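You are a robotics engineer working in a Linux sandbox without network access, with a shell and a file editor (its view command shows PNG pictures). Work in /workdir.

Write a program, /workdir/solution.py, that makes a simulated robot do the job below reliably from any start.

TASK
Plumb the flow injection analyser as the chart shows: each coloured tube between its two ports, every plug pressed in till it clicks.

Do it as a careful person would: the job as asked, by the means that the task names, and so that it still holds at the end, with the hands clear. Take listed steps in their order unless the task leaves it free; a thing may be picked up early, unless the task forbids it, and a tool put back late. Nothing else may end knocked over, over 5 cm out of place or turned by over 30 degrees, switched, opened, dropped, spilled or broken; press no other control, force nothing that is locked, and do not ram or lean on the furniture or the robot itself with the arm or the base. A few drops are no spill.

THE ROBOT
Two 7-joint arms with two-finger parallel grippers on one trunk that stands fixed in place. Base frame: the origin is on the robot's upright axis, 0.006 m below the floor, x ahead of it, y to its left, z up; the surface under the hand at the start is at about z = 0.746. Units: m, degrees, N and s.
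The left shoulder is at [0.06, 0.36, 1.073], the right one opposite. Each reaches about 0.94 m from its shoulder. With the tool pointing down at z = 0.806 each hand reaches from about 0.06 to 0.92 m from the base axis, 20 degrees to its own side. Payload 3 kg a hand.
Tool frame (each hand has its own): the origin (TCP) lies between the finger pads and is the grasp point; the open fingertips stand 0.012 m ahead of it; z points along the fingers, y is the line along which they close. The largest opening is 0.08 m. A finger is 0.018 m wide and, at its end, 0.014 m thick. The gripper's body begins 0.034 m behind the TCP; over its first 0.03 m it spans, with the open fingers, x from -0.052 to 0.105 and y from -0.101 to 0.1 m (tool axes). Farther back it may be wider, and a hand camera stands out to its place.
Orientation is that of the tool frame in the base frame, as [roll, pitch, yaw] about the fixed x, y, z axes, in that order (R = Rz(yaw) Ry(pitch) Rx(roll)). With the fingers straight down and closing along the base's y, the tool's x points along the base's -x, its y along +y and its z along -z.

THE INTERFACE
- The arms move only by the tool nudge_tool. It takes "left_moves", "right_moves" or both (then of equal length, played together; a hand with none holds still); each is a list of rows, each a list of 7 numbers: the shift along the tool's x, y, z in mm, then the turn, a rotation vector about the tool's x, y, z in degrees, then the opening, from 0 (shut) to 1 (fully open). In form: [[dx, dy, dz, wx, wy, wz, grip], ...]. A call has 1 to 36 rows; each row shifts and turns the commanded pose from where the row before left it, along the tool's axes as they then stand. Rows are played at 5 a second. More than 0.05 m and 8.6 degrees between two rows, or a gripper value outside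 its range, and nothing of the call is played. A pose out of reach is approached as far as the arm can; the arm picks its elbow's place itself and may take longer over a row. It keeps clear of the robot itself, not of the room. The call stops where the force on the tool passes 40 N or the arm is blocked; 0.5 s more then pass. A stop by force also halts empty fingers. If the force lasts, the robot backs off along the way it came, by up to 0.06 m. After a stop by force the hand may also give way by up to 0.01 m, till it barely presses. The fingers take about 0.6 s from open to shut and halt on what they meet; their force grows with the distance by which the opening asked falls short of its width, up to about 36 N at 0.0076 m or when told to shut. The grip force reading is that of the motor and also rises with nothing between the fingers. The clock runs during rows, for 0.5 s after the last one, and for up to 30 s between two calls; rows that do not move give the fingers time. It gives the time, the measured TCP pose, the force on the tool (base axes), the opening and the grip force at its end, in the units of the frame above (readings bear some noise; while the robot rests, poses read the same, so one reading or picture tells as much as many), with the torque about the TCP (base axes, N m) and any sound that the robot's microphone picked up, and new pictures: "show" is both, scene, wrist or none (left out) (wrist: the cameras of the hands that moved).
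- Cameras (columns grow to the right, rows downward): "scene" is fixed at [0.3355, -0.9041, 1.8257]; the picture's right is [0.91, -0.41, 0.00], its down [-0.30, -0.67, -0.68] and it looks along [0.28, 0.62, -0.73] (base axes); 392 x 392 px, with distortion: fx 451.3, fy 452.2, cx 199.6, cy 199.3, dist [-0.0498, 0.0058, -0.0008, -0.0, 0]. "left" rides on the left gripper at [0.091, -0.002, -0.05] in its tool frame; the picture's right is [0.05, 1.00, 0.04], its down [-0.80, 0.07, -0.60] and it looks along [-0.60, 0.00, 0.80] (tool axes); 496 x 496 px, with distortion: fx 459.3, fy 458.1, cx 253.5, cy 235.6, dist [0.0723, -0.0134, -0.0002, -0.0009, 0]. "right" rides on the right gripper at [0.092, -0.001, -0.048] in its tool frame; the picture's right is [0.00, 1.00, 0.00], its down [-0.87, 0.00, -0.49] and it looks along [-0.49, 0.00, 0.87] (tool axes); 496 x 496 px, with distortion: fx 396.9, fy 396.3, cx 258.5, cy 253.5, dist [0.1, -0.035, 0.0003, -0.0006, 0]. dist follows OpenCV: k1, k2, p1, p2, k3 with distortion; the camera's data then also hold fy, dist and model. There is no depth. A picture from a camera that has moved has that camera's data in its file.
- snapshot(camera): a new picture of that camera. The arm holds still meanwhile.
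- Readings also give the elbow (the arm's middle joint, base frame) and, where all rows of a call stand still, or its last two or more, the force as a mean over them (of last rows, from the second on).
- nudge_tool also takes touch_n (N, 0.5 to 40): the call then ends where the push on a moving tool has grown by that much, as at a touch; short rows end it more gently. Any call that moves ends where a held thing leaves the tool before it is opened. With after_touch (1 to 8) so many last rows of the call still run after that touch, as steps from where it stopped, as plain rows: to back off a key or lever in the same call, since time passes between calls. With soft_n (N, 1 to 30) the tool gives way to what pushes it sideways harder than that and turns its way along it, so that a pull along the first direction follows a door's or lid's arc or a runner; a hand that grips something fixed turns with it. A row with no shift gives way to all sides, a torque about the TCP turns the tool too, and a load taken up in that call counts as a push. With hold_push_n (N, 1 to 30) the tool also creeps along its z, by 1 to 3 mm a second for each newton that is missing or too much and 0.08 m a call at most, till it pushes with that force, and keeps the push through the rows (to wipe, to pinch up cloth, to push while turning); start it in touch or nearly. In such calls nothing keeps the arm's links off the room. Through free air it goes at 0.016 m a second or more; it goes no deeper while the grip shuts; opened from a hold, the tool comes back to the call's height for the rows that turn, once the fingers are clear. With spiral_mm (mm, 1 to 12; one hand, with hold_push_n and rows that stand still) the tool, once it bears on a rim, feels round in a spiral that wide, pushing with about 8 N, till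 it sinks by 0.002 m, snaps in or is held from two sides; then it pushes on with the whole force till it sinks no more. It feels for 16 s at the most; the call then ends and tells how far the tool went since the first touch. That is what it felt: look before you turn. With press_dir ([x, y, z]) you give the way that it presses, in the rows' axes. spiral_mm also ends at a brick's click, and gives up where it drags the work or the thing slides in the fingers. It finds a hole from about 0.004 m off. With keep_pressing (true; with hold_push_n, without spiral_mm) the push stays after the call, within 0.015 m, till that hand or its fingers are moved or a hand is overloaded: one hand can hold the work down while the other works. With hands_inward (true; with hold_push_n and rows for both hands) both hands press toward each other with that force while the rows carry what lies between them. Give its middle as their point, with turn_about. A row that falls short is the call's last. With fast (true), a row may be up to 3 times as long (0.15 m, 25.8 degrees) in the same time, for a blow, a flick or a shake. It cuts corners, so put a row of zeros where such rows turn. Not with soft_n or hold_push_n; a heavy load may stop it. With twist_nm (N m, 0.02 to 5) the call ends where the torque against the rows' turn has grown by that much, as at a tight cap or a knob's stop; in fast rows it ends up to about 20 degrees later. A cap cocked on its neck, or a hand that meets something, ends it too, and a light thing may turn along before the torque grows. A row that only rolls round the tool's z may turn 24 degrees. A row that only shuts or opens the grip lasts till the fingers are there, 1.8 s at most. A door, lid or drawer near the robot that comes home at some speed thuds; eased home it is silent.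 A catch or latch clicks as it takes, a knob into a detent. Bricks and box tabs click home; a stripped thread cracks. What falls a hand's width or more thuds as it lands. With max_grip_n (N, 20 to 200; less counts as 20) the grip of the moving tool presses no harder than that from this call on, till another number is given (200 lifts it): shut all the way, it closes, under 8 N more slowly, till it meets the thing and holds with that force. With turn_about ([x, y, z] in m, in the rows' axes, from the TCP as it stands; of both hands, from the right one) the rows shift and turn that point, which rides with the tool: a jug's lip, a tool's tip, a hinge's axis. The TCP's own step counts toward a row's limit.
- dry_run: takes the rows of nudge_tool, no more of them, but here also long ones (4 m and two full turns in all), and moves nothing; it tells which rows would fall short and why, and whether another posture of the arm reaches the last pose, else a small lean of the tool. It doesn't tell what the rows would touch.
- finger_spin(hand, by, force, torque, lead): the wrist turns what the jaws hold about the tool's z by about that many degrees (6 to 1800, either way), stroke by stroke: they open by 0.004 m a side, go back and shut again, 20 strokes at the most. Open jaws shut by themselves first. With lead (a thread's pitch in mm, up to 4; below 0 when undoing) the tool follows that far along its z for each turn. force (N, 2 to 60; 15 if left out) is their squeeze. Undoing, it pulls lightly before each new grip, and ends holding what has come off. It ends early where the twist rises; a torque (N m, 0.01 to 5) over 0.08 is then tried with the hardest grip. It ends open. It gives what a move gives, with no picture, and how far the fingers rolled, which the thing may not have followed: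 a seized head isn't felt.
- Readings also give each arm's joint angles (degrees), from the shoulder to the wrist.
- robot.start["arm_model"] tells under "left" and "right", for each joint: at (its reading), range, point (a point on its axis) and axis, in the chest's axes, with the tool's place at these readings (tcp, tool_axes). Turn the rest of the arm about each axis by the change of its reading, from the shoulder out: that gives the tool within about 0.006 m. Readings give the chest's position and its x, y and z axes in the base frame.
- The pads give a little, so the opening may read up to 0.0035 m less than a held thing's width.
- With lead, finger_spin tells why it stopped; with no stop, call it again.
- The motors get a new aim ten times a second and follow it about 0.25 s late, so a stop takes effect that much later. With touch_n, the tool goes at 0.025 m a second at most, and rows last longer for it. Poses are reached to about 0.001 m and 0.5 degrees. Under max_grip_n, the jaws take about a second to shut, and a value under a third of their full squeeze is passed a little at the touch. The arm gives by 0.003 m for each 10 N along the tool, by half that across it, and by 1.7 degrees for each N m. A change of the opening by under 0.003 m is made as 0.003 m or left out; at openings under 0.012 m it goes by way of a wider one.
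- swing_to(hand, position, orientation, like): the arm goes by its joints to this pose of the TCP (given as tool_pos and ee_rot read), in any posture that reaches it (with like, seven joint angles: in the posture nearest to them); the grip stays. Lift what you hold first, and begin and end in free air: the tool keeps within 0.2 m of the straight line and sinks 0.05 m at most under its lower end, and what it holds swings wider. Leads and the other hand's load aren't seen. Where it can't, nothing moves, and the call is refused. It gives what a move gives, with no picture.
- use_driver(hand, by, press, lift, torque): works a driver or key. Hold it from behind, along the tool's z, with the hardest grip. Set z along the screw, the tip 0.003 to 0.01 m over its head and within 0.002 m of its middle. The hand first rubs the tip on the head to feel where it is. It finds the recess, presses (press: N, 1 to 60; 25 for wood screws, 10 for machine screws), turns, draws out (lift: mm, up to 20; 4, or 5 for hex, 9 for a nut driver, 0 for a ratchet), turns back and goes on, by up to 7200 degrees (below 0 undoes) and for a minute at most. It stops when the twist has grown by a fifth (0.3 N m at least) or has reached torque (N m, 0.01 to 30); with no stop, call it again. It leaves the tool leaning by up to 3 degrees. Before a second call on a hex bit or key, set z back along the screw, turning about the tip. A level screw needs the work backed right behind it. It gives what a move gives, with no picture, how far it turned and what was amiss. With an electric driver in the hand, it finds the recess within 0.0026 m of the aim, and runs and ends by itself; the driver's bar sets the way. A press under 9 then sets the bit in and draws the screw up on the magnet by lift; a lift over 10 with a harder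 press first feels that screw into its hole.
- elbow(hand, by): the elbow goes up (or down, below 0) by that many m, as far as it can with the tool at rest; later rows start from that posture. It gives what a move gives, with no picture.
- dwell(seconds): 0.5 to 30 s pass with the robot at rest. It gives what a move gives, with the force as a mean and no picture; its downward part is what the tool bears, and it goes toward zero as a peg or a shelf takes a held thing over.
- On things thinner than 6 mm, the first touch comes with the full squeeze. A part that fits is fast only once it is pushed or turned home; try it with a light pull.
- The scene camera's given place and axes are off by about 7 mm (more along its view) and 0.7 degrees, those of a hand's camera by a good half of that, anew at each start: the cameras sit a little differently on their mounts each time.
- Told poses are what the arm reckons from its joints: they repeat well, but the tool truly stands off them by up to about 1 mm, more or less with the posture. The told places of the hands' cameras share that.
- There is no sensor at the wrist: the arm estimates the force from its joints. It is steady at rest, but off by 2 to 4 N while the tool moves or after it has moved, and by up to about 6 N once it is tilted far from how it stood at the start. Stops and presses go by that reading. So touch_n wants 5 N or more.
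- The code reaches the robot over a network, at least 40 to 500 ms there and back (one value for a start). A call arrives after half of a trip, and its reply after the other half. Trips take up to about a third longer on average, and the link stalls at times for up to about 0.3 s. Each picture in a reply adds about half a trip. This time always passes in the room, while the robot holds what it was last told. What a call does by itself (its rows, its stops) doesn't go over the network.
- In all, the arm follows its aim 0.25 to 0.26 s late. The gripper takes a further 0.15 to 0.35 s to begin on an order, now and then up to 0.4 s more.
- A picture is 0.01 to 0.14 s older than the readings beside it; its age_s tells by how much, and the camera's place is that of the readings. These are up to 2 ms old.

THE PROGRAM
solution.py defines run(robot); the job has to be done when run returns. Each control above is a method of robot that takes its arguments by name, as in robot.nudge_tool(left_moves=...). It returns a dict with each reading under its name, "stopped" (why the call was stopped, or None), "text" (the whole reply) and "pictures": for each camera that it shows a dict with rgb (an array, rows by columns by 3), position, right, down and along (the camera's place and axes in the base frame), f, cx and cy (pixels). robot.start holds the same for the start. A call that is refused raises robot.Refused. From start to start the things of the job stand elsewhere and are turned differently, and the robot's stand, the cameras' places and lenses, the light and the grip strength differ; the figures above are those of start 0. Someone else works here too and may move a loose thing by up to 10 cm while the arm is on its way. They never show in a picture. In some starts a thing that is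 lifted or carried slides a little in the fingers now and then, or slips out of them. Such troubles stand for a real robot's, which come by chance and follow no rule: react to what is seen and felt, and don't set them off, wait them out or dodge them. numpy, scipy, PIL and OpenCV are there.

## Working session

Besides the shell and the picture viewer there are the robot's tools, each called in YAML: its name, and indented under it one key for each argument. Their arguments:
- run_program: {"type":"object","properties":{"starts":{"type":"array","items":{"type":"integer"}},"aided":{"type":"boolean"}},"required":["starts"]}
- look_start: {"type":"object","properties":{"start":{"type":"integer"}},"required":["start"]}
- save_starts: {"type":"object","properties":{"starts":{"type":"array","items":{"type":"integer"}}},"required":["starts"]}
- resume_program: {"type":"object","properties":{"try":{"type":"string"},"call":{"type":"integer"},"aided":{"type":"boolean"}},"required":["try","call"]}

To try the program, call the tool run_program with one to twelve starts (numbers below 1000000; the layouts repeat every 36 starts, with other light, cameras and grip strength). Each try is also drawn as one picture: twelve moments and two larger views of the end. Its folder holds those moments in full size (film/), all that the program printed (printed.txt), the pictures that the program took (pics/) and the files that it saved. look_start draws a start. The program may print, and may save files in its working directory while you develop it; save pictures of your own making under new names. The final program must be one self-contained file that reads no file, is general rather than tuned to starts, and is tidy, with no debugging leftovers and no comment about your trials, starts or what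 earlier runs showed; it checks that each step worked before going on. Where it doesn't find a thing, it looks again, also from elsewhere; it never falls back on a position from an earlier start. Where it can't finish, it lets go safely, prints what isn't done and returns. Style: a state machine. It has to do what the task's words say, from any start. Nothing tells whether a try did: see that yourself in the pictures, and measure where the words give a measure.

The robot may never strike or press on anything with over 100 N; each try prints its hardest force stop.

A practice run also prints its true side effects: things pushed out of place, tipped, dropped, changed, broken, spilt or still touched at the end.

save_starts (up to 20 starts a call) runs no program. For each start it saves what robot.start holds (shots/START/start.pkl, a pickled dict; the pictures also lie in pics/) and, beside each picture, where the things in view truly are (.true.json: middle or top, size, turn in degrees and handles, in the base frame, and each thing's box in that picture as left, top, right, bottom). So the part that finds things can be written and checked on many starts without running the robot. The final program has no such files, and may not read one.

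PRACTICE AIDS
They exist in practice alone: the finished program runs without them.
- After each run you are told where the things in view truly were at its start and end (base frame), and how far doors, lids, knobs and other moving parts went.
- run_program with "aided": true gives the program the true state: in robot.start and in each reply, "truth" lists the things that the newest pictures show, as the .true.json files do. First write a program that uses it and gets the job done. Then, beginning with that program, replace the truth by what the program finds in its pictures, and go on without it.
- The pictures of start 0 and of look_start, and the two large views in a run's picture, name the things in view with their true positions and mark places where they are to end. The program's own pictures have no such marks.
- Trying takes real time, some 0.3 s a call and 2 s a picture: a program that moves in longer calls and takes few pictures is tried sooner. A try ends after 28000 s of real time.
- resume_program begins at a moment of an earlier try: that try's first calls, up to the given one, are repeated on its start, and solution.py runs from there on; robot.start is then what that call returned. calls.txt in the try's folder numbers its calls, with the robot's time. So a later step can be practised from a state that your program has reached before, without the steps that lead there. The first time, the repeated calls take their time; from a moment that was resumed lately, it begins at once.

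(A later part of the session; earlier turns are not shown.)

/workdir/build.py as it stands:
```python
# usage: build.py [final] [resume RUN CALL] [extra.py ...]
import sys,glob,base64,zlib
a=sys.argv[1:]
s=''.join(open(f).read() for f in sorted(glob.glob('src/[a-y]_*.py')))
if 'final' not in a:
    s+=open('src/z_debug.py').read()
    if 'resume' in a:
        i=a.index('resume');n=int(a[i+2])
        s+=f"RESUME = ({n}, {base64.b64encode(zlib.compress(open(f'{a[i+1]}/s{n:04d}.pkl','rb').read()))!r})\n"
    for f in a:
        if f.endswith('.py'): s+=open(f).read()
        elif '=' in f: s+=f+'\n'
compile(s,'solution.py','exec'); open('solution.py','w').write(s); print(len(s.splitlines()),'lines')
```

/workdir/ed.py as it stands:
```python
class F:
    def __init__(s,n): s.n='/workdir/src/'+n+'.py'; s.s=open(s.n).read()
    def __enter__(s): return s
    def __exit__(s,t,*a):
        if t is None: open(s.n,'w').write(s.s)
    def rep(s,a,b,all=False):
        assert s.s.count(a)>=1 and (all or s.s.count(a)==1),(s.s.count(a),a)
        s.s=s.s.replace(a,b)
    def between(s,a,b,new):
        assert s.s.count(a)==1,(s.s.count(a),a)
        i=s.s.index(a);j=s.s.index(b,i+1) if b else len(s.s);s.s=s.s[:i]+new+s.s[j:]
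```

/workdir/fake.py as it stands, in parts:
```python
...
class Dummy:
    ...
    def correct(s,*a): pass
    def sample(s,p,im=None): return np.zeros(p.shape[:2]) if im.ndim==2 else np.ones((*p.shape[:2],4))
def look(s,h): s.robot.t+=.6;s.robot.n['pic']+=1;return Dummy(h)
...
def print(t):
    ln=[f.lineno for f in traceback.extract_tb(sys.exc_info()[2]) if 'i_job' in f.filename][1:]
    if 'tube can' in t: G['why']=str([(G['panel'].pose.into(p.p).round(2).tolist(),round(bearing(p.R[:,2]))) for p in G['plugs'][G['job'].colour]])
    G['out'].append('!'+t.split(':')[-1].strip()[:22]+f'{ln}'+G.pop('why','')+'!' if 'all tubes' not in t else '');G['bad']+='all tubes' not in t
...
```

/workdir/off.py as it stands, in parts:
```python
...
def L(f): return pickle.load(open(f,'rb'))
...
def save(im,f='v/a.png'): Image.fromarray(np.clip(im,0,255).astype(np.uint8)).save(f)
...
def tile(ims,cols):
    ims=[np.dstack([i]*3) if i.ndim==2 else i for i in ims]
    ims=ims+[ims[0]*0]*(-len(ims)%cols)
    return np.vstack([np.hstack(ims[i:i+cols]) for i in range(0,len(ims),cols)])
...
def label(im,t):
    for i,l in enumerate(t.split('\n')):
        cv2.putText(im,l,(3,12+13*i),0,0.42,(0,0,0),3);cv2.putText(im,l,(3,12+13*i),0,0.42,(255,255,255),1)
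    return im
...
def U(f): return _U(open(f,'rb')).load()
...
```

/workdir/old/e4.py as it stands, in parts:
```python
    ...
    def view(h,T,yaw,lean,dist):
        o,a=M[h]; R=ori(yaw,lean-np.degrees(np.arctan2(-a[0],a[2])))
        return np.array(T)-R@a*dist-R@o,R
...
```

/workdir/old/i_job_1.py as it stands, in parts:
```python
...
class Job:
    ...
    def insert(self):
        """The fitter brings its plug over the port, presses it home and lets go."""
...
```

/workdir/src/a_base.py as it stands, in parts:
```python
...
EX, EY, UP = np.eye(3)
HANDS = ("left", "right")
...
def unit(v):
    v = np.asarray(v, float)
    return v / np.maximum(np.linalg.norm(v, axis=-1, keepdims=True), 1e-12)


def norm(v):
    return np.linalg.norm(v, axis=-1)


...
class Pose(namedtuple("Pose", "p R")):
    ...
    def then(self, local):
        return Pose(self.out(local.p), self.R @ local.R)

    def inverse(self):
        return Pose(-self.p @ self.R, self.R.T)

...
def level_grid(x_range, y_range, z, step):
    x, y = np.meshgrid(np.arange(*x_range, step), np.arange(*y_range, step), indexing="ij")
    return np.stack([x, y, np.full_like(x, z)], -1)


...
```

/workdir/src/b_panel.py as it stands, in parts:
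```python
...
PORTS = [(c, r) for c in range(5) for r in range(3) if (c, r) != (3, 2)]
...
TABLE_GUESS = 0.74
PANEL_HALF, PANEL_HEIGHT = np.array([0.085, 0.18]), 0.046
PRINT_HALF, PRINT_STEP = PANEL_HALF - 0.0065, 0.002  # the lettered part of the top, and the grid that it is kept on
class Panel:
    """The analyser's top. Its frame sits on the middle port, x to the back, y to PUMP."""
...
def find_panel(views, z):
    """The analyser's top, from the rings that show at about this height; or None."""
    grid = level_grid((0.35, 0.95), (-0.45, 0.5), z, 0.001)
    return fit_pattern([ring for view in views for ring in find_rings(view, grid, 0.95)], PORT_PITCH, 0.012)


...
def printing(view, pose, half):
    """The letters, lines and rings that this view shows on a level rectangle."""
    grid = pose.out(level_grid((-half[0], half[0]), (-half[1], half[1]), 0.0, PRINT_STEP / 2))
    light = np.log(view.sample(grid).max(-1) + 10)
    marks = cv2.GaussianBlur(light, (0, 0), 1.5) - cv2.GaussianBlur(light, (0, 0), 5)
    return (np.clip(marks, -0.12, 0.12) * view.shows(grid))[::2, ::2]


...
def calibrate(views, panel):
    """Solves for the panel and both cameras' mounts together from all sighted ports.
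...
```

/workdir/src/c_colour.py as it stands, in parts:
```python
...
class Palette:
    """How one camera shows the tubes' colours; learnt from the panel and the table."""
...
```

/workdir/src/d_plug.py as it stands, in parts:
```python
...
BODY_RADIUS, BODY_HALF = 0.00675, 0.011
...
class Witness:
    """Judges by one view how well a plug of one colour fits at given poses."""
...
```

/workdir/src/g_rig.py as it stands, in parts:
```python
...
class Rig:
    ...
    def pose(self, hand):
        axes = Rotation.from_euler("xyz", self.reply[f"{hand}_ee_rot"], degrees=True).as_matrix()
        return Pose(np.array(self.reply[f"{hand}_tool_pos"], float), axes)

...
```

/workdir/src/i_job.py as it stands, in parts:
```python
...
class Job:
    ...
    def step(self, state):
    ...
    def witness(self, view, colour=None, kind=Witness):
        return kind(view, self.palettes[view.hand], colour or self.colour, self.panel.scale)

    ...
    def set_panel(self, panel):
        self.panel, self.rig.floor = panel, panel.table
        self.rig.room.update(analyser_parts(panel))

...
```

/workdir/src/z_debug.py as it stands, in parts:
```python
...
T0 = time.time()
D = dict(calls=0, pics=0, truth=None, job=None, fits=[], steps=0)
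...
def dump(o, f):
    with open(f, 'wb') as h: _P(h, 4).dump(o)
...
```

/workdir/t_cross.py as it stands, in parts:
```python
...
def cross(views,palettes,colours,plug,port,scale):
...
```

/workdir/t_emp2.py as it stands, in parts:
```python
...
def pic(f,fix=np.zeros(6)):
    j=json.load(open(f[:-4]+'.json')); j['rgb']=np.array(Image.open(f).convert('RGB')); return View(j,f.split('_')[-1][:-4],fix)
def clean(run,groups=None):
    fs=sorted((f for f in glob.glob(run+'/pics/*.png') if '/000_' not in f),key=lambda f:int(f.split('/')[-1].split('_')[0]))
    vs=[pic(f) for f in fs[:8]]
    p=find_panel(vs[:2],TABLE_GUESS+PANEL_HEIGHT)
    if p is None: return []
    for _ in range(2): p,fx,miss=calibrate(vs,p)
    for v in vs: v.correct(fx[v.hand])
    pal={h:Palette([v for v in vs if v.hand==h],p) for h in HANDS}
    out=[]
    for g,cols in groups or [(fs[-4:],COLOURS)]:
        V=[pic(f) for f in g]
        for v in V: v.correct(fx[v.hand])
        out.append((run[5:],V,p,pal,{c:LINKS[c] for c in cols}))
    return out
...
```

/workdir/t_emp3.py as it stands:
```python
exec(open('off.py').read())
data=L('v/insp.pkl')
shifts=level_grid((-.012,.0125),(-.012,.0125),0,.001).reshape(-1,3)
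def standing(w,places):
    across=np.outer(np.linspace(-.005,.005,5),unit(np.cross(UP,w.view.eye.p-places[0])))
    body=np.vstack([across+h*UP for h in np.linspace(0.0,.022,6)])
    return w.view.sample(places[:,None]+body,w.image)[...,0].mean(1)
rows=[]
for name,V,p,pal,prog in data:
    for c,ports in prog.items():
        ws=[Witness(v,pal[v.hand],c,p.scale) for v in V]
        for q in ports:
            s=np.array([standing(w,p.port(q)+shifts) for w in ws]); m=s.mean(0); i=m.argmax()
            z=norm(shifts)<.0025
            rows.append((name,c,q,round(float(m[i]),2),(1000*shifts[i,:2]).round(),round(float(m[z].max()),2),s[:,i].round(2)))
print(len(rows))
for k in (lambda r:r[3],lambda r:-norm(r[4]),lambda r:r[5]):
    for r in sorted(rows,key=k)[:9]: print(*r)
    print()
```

```bash
cd /workdir && sed -i "s/^data=L('v\/insp.pkl')/data=[d for d in L('v\/insp.pkl') if all(0.3<norm(v.eye.p-d[2].pose.p)<0.45 for v in d[1])];print(len(data),sorted(Counter(d[0][:3] for d in data).items()))/" t_emp3.py; OMP_NUM_THREADS=1 python t_emp3.py; ls runs/024_start35/pics/*.png | sed 's/.*\///' | sort -n | head -14 | tr '\n' ' '
```

```text
106 [('020', 12), ('023', 12), ('024', 10), ('026', 6), ('027', 6), ('028', 6), ('029', 12), ('030', 4), ('034', 6), ('035', 9), ('037', 1), ('038', 11), ('039', 3), ('040', 8)]
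1478
037_start47 yellow (1, 1) 0.01 [ 6. -1.] 0.01 [0.01 0.   0.02 0.  ]
038_start715 blue (0, 0) 0.38 [0. 0.] 0.38 [0.44 0.37 0.23 0.5 ]
028_start40 blue (1, 0) 0.4 [0. 0.] 0.4 [0.03 0.78 0.53 0.29]
027_start63 blue (1, 0) 0.41 [0. 0.] 0.41 [0.09 0.97 0.36 0.2 ]
023_start40 blue (0, 0) 0.47 [ 1. -1.] 0.47 [0.48 0.94 0.29 0.15]
029_start182 blue (1, 0) 0.47 [-1.  0.] 0.47 [0.54 0.2  0.38 0.77]
029_start453 blue (0, 0) 0.49 [0. 0.] 0.49 [0.52 0.93 0.24 0.27]
040_start1358 blue (0, 0) 0.49 [0. 0.] 0.49 [0.45 0.98 0.01 0.5 ]
024_start24 blue (1, 0) 0.5 [0. 0.] 0.5 [0.52 0.6  0.45 0.42]

038_start737 black (4, 1) 0.81 [-9. -7.] 0.31 [0.99 0.42 0.85 0.99]
038_start737 purple (4, 0) 0.86 [-8. -7.] 0.33 [0.8  0.79 0.89 0.97]
038_start737 purple (3, 1) 0.82 [-9. -5.] 0.38 [0.98 0.87 0.95 0.49]
038_start737 black (4, 2) 0.93 [-9. -5.] 0.36 [0.95 0.83 0.94 0.99]
038_start737 orange (3, 0) 0.98 [-8. -6.] 0.52 [1.   0.96 0.98 0.98]
038_start737 blue (0, 0) 0.85 [-5. -8.] 0.57 [0.7  0.95 0.95 0.8 ]
038_start737 green (2, 0) 0.93 [-7. -6.] 0.51 [0.96 0.94 0.95 0.89]
038_start737 blue (1, 0) 0.89 [-6. -7.] 0.59 [0.79 1.   0.96 0.83]
038_start737 red (2, 1) 0.86 [-7. -5.] 0.51 [0.99 0.97 0.95 0.52]

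037_start47 yellow (1, 1) 0.01 [ 6. -1.] 0.01 [0.01 0.   0.02 0.  ]
038_start737 black (4, 1) 0.81 [-9. -7.] 0.31 [0.99 0.42 0.85 0.99]
038_start737 purple (4, 0) 0.86 [-8. -7.] 0.33 [0.8  0.79 0.89 0.97]
038_start737 black (4, 2) 0.93 [-9. -5.] 0.36 [0.95 0.83 0.94 0.99]
038_start715 blue (0, 0) 0.38 [0. 0.] 0.38 [0.44 0.37 0.23 0.5 ]
038_start737 purple (3, 1) 0.82 [-9. -5.] 0.38 [0.98 0.87 0.95 0.49]
028_start40 blue (1, 0) 0.4 [0. 0.] 0.4 [0.03 0.78 0.53 0.29]
027_start63 blue (1, 0) 0.41 [0. 0.] 0.41 [0.09 0.97 0.36 0.2 ]
023_start40 blue (0, 0) 0.47 [ 1. -1.] 0.47 [0.48 0.94 0.29 0.15]

000_left.png 000_right.png 000_scene.png 002_left.png 003_right.png 006_left.png 011_left.png 013_left.png 016_right.png 018_right.png 021_right.png 024_right.png 026_left.png 027_right.png 
```

```bash
cd /workdir && python - <<'E'
s=open('t_emp2.py').read()
s=s.replace("    if p is None: return []\n","    if p is None:\n        vs=[pic(f) for f in fs[:9]]; p=find_panel(vs[2:3],TABLE_GUESS+PANEL_HEIGHT) or find_panel(vs[:3],TABLE_GUESS+PANEL_HEIGHT)\n")
open('t_emp2.py','w').write(s)
s=open('t_emp3.py').read()
s=s.replace("sorted(rows,key=k)[:9]","sorted([r for r in rows if '038_start737' not in r[0]],key=k)[:8]")
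s+="[print(*r) for r in rows if '1160' in r[0] and r[1]=='orange']\n"
open('t_emp3.py','w').write(s)
E
export OMP_NUM_THREADS=1; timeout 500 python t_emp2.py; python t_emp3.py
```

```text
runs/031_start490 'NoneType' object has no attribute 'port'
runs/032_start490 'NoneType' object has no attribute 'port'
runs/033_start490 'NoneType' object has no attribute 'port'
114
113 [('020', 12), ('023', 12), ('024', 11), ('026', 6), ('027', 6), ('028', 6), ('029', 12), ('030', 4), ('034', 6), ('035', 9), ('037', 1), ('038', 12), ('039', 3), ('040', 13)]
1572
037_start47 yellow (1, 1) 0.01 [ 6. -1.] 0.01 [0.01 0.   0.02 0.  ]
038_start715 blue (0, 0) 0.38 [0. 0.] 0.38 [0.44 0.37 0.23 0.5 ]
028_start40 blue (1, 0) 0.4 [0. 0.] 0.4 [0.03 0.78 0.53 0.29]
027_start63 blue (1, 0) 0.41 [0. 0.] 0.41 [0.09 0.97 0.36 0.2 ]
023_start40 blue (0, 0) 0.47 [ 1. -1.] 0.47 [0.48 0.94 0.29 0.15]
029_start182 blue (1, 0) 0.47 [-1.  0.] 0.47 [0.54 0.2  0.38 0.77]
029_start453 blue (0, 0) 0.49 [0. 0.] 0.49 [0.52 0.93 0.24 0.27]
038_start708 blue (1, 0) 0.49 [0. 0.] 0.49 [0.33 0.98 0.15 0.51]

040_start1160 orange (3, 0) 0.84 [-2. 12.] 0.45 [0.76 0.83 0.78 0.97]
040_start1160 orange (3, 0) 0.84 [-2. 12.] 0.41 [0.77 0.83 0.78 0.96]
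037_start47 yellow (1, 1) 0.01 [ 6. -1.] 0.01 [0.01 0.   0.02 0.  ]
020_start23 yellow (0, 1) 0.96 [3. 1.] 0.96 [0.99 0.97 0.96 0.93]
026_start32 yellow (0, 1) 0.98 [-3. -1.] 0.98 [0.99 0.97 0.99 0.96]
026_start32 red (0, 2) 0.96 [-3. -1.] 0.95 [0.97 0.95 0.99 0.93]
020_start0 blue (0, 0) 0.71 [-1.  2.] 0.71 [0.62 0.97 0.67 0.6 ]
020_start0 yellow (0, 1) 0.9 [-2.  1.] 0.9 [0.96 0.96 1.   0.69]

037_start47 yellow (1, 1) 0.01 [ 6. -1.] 0.01 [0.01 0.   0.02 0.  ]
038_start715 blue (0, 0) 0.38 [0. 0.] 0.38 [0.44 0.37 0.23 0.5 ]
028_start40 blue (1, 0) 0.4 [0. 0.] 0.4 [0.03 0.78 0.53 0.29]
027_start63 blue (1, 0) 0.41 [0. 0.] 0.41 [0.09 0.97 0.36 0.2 ]
040_start1160 orange (3, 0) 0.84 [-2. 12.] 0.41 [0.77 0.83 0.78 0.96]
040_start1160 orange (3, 0) 0.84 [-2. 12.] 0.45 [0.76 0.83 0.78 0.97]
023_start40 blue (0, 0) 0.47 [ 1. -1.] 0.47 [0.48 0.94 0.29 0.15]
029_start182 blue (1, 0) 0.47 [-1.  0.] 0.47 [0.54 0.2  0.38 0.77]

040_start1160 orange (3, 0) 0.84 [-2. 12.] 0.45 [0.76 0.83 0.78 0.97]
040_start1160 orange (2, 2) 0.98 [0. 0.] 0.98 [0.97 0.99 0.99 0.97]
040_start1160 orange (3, 0) 0.84 [-2. 12.] 0.41 [0.77 0.83 0.78 0.96]
040_start1160 orange (2, 2) 0.97 [0. 1.] 0.97 [0.96 0.97 1.   0.97]
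```

```bash
cd /workdir && PYTHONPATH=. python - <<'E'
from ed import F
with F('d_plug') as f:
    f.rep('''    def standing(self, place):
        """How much of the colour shows, up to 1, where a plug would stand in the port at about this place."""
        across = np.outer(np.linspace(-0.012, 0.012, 13), unit(np.cross(UP, self.view.eye.p - place)))
        body = np.array([place + across + height * UP for height in (0.004, 0.008, 0.012, 0.016)])
        return float(ndimage.uniform_filter1d(self.view.sample(body, self.image)[..., 0].mean(0), 5).max())
''','''    def standing(self, places):
        """How much of the colour shows, up to 1, where a plug would stand upright on each of these places."""
        across = np.outer(np.linspace(-0.005, 0.005, 5), unit(np.cross(UP, self.view.eye.p - places[0])))
        body = np.vstack([across + height * UP for height in np.linspace(0.0, 2 * BODY_HALF, 6)])
        return self.view.sample(places[:, None] + body, self.image)[..., 0].mean(1)
''')
    f.rep('''def find_crossing(witnesses, port, plug):''','''def find_upright(witnesses, port):
    """The level shift from this port to where these views show a plug; None if they show none near it."""
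    shifts = level_grid((-0.013, 0.0135), (-0.013, 0.0135), 0.0, 0.001).reshape(-1, 3)
    shown = np.mean([witness.standing(port + shifts) for witness in witnesses], axis=0)
    return shifts[shown.argmax()] if shown.max() > 0.2 else None


def find_crossing(witnesses, port, plug):''')
with F('i_job') as f:
    f.rep('''        """Looks whether a port that had its plug stands empty again; its tube is then the next one."""
''','''        """Looks whether a plug has left its port; its tube is then the next one.

        A plug that is off its port by as much as another one has only slid along with the analyser.
        """
''')
    f.rep('''        for colour, seated in self.progress.items():
            witnesses = [self.witness(view, colour) for view in views]
            for port in list(seated):
                if all(witness.standing(self.panel.port(port)) < 0.45 for witness in witnesses):
                    print(f"{colour}: a plug has come out")
                    seated.remove(port)
                    self.queue.insert(0, colour)
''','''        shifts = {(colour, port): find_upright([self.witness(view, colour) for view in views], self.panel.port(port))
                  for colour, seated in self.progress.items() for port in seated}
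        usual = np.array([np.zeros(3), *(shift for shift in shifts.values() if shift is not None)])
        for (colour, port), shift in shifts.items():
            if shift is None or np.sum(norm(usual - shift) < 0.0055) < 2:
                print(f"{colour}: a plug has come out")
                self.progress[colour].remove(port)
                self.queue.insert(0, colour)
''')
E
cat > t_emp4.py <<'E'
exec(open('off.py').read())
from multiprocessing import Pool
cv2.setNumThreads(1)
data=[d for d in L('v/insp.pkl') if all(0.3<norm(v.eye.p-d[2].pose.p)<0.45 for v in d[1])]
def one(d):
    name,V,p0,pal,prog=d; rng=np.random.default_rng(len(name)+int(name.split('start')[1])); out=[]
    W={c:[Witness(v,pal[v.hand],c,p0.scale) for v in V] for c in prog}
    for k in range(1 if '038_start737' in name else 5):
        while True:
            p=Panel(p0.values+bool(k)*rng.normal(size=6)*[.006,.006,0,2.5,0,0])
            if max(norm(p.port(q)-p0.port(q)) for q in PORTS)<.014: break
        sh={(c,q):find_upright(W[c],p.port(q)) for c in prog for q in prog[c]}
        us=np.array([np.zeros(3),*(s for s in sh.values() if s is not None)])
        out+=[(99 if s is None else round(1000*np.sort(norm(us-s))[1],1),name,k,*key) for key,s in sh.items()]
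    return out
rows=sum(Pool(2).map(one,data),[]);print(len(rows))
for sel in (lambda r:r[2]==0,lambda r:r[2]>0):
    [print(*r) for r in sorted(filter(sel,rows),reverse=True)[:8+10*(sel((0,0,1)))]];print()
E
OMP_NUM_THREADS=1 python t_emp4.py
```

```text
7804
99 037_start47 0 yellow (1, 1)
13.2 040_start1160 0 orange (3, 0)
12.0 040_start1160 0 orange (3, 0)
1.4 040_start1511 0 blue (1, 0)
1.4 038_start737 0 blue (1, 0)
1.4 038_start737 0 blue (0, 0)
1.4 034_start60 0 yellow (0, 1)
1.4 029_start145 0 orange (3, 0)

99 037_start47 4 yellow (1, 1)
99 037_start47 3 yellow (1, 1)
99 037_start47 2 yellow (1, 1)
99 037_start47 1 yellow (1, 1)
12.6 040_start1160 3 orange (3, 0)
11.4 040_start1160 3 orange (3, 0)
10.4 040_start1160 1 orange (3, 0)
10.2 040_start1160 1 orange (3, 0)
5.1 040_start1160 2 orange (3, 0)
5.1 040_start1160 2 orange (3, 0)
5.0 040_start1160 4 orange (3, 0)
5.0 040_start1160 4 orange (3, 0)
4.5 038_start708 2 purple (4, 0)
4.5 035_start191 3 purple (4, 0)
4.5 035_start191 3 blue (1, 0)
4.5 035_start191 3 blue (0, 0)
4.2 035_start191 3 purple (3, 1)
4.2 035_start191 3 orange (3, 0)
```

```bash
cd /workdir && mkdir -p v/st1160 && cat > v/tmp1.py <<'E'
__name__='x'
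exec(open('t_emp2.py').read())
run='runs/040_start1160'
fs=sorted((f for f in glob.glob(run+'/pics/*.png') if '/000_' not in f),key=lambda f:int(f.split('/')[-1].split('_')[0]))
vs=[pic(f) for f in fs[:9]]; p=find_panel(vs[2:3],TABLE_GUESS+PANEL_HEIGHT) or find_panel(vs[:3],TABLE_GUESS+PANEL_HEIGHT)
for _ in range(2): p,fx,miss=calibrate(vs,p)
for v in vs: v.correct(fx[v.hand])
d,n=U('runs/034_start44/s0612.pkl')
print(p.values,d['panel'].values,d['progress'],d['seated'] is d['progress']['orange'],d['queue'][:4],sorted(d))
d['panel']=p; d['rig'].fixes=fx; d['palettes']={h:Palette([v for v in vs if v.hand==h],p) for h in HANDS}
d['printing']=printing(vs[3],p.pose,PRINT_HALF*p.scale); d['rig'].popped=False; d['blocked']=False
class _P(pickle.Pickler):
    def persistent_id(self,o):
        if isinstance(o,type) and o in (Pose, Panel, Palette, Body, Hold, Seat, Plan, Chain, Fit, View, Witness, Rig, Planner, Stance): return o.__name__
_P(open('v/st1160/s0612.pkl','wb'),4).dump((d,n))
E
OMP_NUM_THREADS=1 python v/tmp1.py; cat > x9.py <<'E'
def EXPERIMENT(job):
    global SIDESTEPS
    rig = job.rig; rig.robot = D['robot']; job.set_panel(job.panel)
    for h in HANDS: rig.chains[h].camera = rig.pose(h).inverse().then(rig.look(h).told)
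    keep, SIDESTEPS = SIDESTEPS, ((16, 0, 0, 0), (18, 0, 0, 0), (18, 0, 0, 0))
    s = job.step(job.rise); SIDESTEPS = keep
    return s
STOP = lambda job, n: D.get('n', 0) > 7 or time.time() - T0 > 1500 or job.colour == 'purple'
E
python build.py resume v/st1160 612 x9.py
```

```text
[ 0.7115  0.0084  0.7897 -0.8704  0.0464  0.0649] [ 0.7118  0.0085  0.7903 -0.8887  0.0464  0.0649] {'blue': [(0, 0), (1, 0)], 'yellow': [(0, 1), (1, 1)], 'red': [(2, 1), (0, 2)], 'green': [(1, 2), (2, 0)], 'orange': [(3, 0)]} True ['purple', 'black', 'blue', 'yellow'] ['blocked', 'colour', 'decoys', 'fumbles', 'holds', 'links', 'lying', 'misses', 'palettes', 'panel', 'plan', 'plans', 'progress', 'queue', 'rig', 'seat', 'seated', 'setbacks', 'streaks', 'strokes']
2357 lines
```

resume_program:
  try: "040_start1160"
  call: 623

```text
start 1160: the program ran to its end; ended at 1720 s after 297 calls; force stops 0; side effects: fi orange b is still touched; picture: runs/043_start1160/film.png
truly, at the start (base frame, m): blue tube middle [0.76, -0.332, 0.75]; blue luer plug middle [0.8, -0.272, 0.753], turned -53.0 degrees; blue luer plug middle [0.829, -0.31, 0.753], turned -53.0 degrees; yellow tube middle [0.608, -0.252, 0.75]; yellow luer plug middle [0.678, -0.239, 0.753], turned -100.0 degrees; yellow luer plug middle [0.67, -0.287, 0.753], turned -100.0 degrees; red tube middle [0.744, 0.261, 0.75]; red luer plug middle [0.789, 0.317, 0.753], turned -59.0 degrees; red luer plug middle [0.814, 0.275, 0.753], turned -59.0 degrees; green tube middle [0.467, 0.181, 0.75]; green luer plug middle [0.531, 0.214, 0.753], turned -83.0 degrees; green luer plug middle [0.537, 0.166, 0.753], turned -83.0 degrees; orange tube middle [0.544, -0.344, 0.75]; orange luer plug middle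 [0.597, -0.297, 0.753], turned -69.0 degrees; orange luer plug middle [0.615, -0.342, 0.753], turned -69.0 degrees; purple tube middle [0.609, 0.447, 0.75]
truly, at the end (base frame, m): blue tube middle [0.773, 0.097, 0.851]; blue luer plug middle [0.76, 0.138, 0.798], turned -11.0 degrees; blue luer plug middle [0.759, 0.073, 0.798], turned -36.0 degrees; yellow tube middle [0.749, 0.105, 0.826]; yellow luer plug middle [0.713, 0.074, 0.798], turned 155.0 degrees; yellow luer plug middle [0.714, 0.139, 0.799], turned 41.0 degrees; red tube middle [0.717, 0.082, 0.829]; red luer plug middle [0.712, 0.009, 0.798], turned 148.0 degrees; red luer plug middle [0.668, 0.139, 0.799], turned 24.0 degrees; green tube middle [0.718, 0.051, 0.837]; green luer plug middle [0.667, 0.074, 0.798], turned 141.0 degrees; green luer plug middle [0.758, 0.008, 0.798], turned -144.0 degrees; orange tube middle [0.564, 0.032, 1.177]; orange luer plug middle [0.573, 0.036, 1.134], turned 113.0 degrees; orange luer plug middle [0.55, -0.001, 1.225], turned -168.0 degrees; purple tube middle [0.609, 0.447, 0.75]
```

```bash
cd /workdir && grep -E "^==|^!!|heard|END|TRACK" runs/043_start1160/log.txt | cut -c1-130
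```

```text
== orange rise after call 614 t=1198.6 holds {'right': ('front', [4.9, 0.0, 13.9], 12)} plan (np.float64(3.8), 'left', [((3, 0), -
#620 t=1213.4 [46s] nudge_tool 9 {'touch_n': 18} ['heard: pop', "stopped in row 5 (left hand): the force on the tool changed by as
== orange hand_over after call 625 t=1225.3 holds {'right': ('front', [4.9, 0.0, 13.9], 12)} plan (np.float64(3.8), 'left', [((3, 
== orange bring_second after call 636 t=1248.5 holds {'left': ('rear', [-0.0, -0.0, -10.2], -90)} plan (np.float64(3.8), 'left', [
== orange line_up after call 642 t=1262.1 holds {'left': ('rear', [-0.0, -0.0, -10.2], -90)} plan (np.float64(3.8), 'left', [((3, 
== orange press after call 653 t=1275.7 holds {'left': ('rear', [-1.0, -0.3, -10.6], -90)} plan (np.float64(3.8), 'left', [((3, 0)
#663 t=1288.4 [276s] nudge_tool 2  ['heard: snap']
== orange release after call 665 t=1291.5 holds {'left': ('rear', [-1.0, -0.3, -10.6], -90)} plan (np.float64(3.8), 'left', [((3, 
== orange rise after call 668 t=1296.5 holds {} plan (np.float64(3.8), 'left', [((3, 0), -45, 8), ((2, 2), -36, 0)])
== orange next_tube after call 669 t=1301.9 holds {} plan (np.float64(3.8), 'left', [((3, 0), -45, 8), ((2, 2), -36, 0)])
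== orange inspect after call 669 t=1301.9 holds {} plan None
!! orange: a plug has come out
== None next_tube after call 681 t=1324.3 holds {} plan None
== orange unplug after call 681 t=1324.3 holds {} plan None
#690 t=1351.2 [368s] nudge_tool 10  ['heard: pop']
== orange catch after call 691 t=1354.0 holds {'right': ('rear', [-0.0, -0.0, -10.0], -90)} plan (np.float64(2.7), 'right', [((3, 
== orange bring_first after call 704 t=1383.3 holds {'right': ('rear', [-0.0, -0.0, -10.0], -90), 'left': ('front', [4.9, 0.0, 13.
== orange line_up after call 710 t=1395.6 holds {'right': ('rear', [-0.0, -0.0, -10.0], -90), 'left': ('front', [4.9, 0.0, 13.9], 
== orange press after call 721 t=1410.0 holds {'right': ('rear', [-0.4, -0.0, -8.3], -87), 'left': ('front', [4.9, 0.0, 13.9], 12)
== orange draw_back after call 727 t=1418.0 holds {'right': ('rear', [-0.4, -0.0, -8.3], -87), 'left': ('front', [4.9, 0.0, 13.9],
== orange line_up after call 729 t=1421.9 holds {'right': ('rear', [-0.4, -0.0, -8.3], -87), 'left': ('front', [4.9, 0.0, 13.9], 1
== orange press after call 740 t=1436.4 holds {'right': ('rear', [-1.5, 0.2, -9.5], -82), 'left': ('front', [4.9, 0.0, 13.9], 12)}
== orange draw_back after call 746 t=1443.9 holds {'right': ('rear', [-1.5, 0.2, -9.5], -82), 'left': ('front', [4.9, 0.0, 13.9], 
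!! orange, draw_back: the plug doesn't go in
== orange take_stock after call 747 t=1446.4 holds {'right': ('rear', [-1.5, 0.2, -9.5], -82), 'left': ('front', [4.9, 0.0, 13.9],
== orange bring_first after call 749 t=1451.3 holds {'right': ('rear', [-1.5, 0.2, -9.5], -82), 'left': ('front', [4.9, 0.0, 13.9]
== orange line_up after call 754 t=1461.8 holds {'right': ('rear', [-1.5, 0.2, -9.5], -82), 'left': ('front', [4.9, 0.0, 13.9], 12
== orange press after call 765 t=1476.3 holds {'right': ('rear', [-1.0, 0.7, -10.5], -74), 'left': ('front', [4.9, 0.0, 13.9], 12)
== orange draw_back after call 773 t=1486.4 holds {'right': ('rear', [-1.0, 0.7, -10.5], -74), 'left': ('front', [4.9, 0.0, 13.9],
== orange line_up after call 775 t=1490.3 holds {'right': ('rear', [-1.0, 0.7, -10.5], -74), 'left': ('front', [4.9, 0.0, 13.9], 1
== orange press after call 786 t=1505.0 holds {'right': ('rear', [-1.5, 0.6, -10.4], -74), 'left': ('front', [4.9, 0.0, 13.9], 12)
== orange draw_back after call 794 t=1515.2 holds {'right': ('rear', [-1.5, 0.6, -10.4], -74), 'left': ('front', [4.9, 0.0, 13.9],
!! orange, draw_back: the plug doesn't go in
== orange take_stock after call 795 t=1517.8 holds {'right': ('rear', [-1.5, 0.6, -10.4], -74), 'left': ('front', [4.9, 0.0, 13.9]
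== orange bring_first after call 797 t=1522.7 holds {'right': ('rear', [-1.5, 0.6, -10.4], -74), 'left': ('front', [4.9, 0.0, 13.9
== orange line_up after call 802 t=1533.0 holds {'right': ('rear', [-1.5, 0.6, -10.4], -74), 'left': ('front', [4.9, 0.0, 13.9], 1
== orange press after call 813 t=1547.9 holds {'right': ('rear', [2.5, 1.1, -8.0], -66), 'left': ('front', [4.9, 0.0, 13.9], 12)} 
== orange draw_back after call 820 t=1556.8 holds {'right': ('rear', [2.5, 1.1, -8.0], -66), 'left': ('front', [4.9, 0.0, 13.9], 1
== orange line_up after call 822 t=1560.8 holds {'right': ('rear', [2.5, 1.1, -8.0], -66), 'left': ('front', [4.9, 0.0, 13.9], 12)
== orange press after call 833 t=1575.4 holds {'right': ('rear', [3.7, 1.2, -7.3], -64), 'left': ('front', [4.9, 0.0, 13.9], 12)} 
== orange draw_back after call 844 t=1589.9 holds {'right': ('rear', [3.7, 1.2, -7.3], -64), 'left': ('front', [4.9, 0.0, 13.9], 1
!! orange, draw_back: the plug has slid up in the fingers
== orange take_stock after call 845 t=1592.4 holds {'right': ('rear', [3.7, 1.2, -7.3], -64), 'left': ('front', [4.9, 0.0, 13.9], 
== orange put_down after call 847 t=1597.4 holds {'right': ('rear', [3.7, 1.2, -7.3], -64), 'left': ('front', [4.9, 0.0, 13.9], 12
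== orange change_hands after call 847 t=1597.4 holds {'right': ('rear', [3.7, 1.2, -7.3], -64), 'left': ('front', [4.9, 0.0, 13.9]
== orange hand_over after call 851 t=1605.9 holds {'left': ('front', [4.9, 0.0, 13.9], 12)} plan (np.float64(2.7), 'right', [((3, 
!! orange, hand_over: the plug has turned in the fingers
== orange take_stock after call 853 t=1611.9 holds {'left': ('front', [3.8, 0.2, 15.7], 40)} plan (np.float64(2.7), 'right', [((3,
== orange hand_over after call 856 t=1618.3 holds {'left': ('front', [3.8, 0.2, 15.7], 40)} plan (np.float64(2.7), 'right', [((3, 
== orange catch after call 865 t=1635.6 holds {'right': ('rear', [0.0, 0.0, -9.8], -90)} plan (np.float64(2.7), 'right', [((3, 0),
!! orange, catch: the hanging plug has swung away
== orange take_stock after call 884 t=1671.5 holds {'right': ('rear', [0.0, 0.0, -9.8], -90)} plan (np.float64(2.7), 'right', [((3
== orange catch after call 887 t=1678.5 holds {'right': ('rear', [0.0, 0.0, -9.8], -90)} plan (np.float64(2.7), 'right', [((3, 0),
!! orange, catch: the jaws closed to 0.0 mm
== orange take_stock after call 901 t=1704.3 holds {'right': ('rear', [0.0, 0.0, -9.8], -90)} plan (np.float64(2.7), 'right', [((3
== orange catch after call 904 t=1710.3 holds {'right': ('rear', [0.0, 0.0, -9.8], -90)} plan (np.float64(2.7), 'right', [((3, 0),
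!! orange, catch: no plug hangs from the hand
== orange take_stock after call 909 t=1719.1 holds {'right': ('rear', [0.0, 0.0, -9.8], -90)} plan (np.float64(2.7), 'right', [((3
END 1491.4314723014832
```

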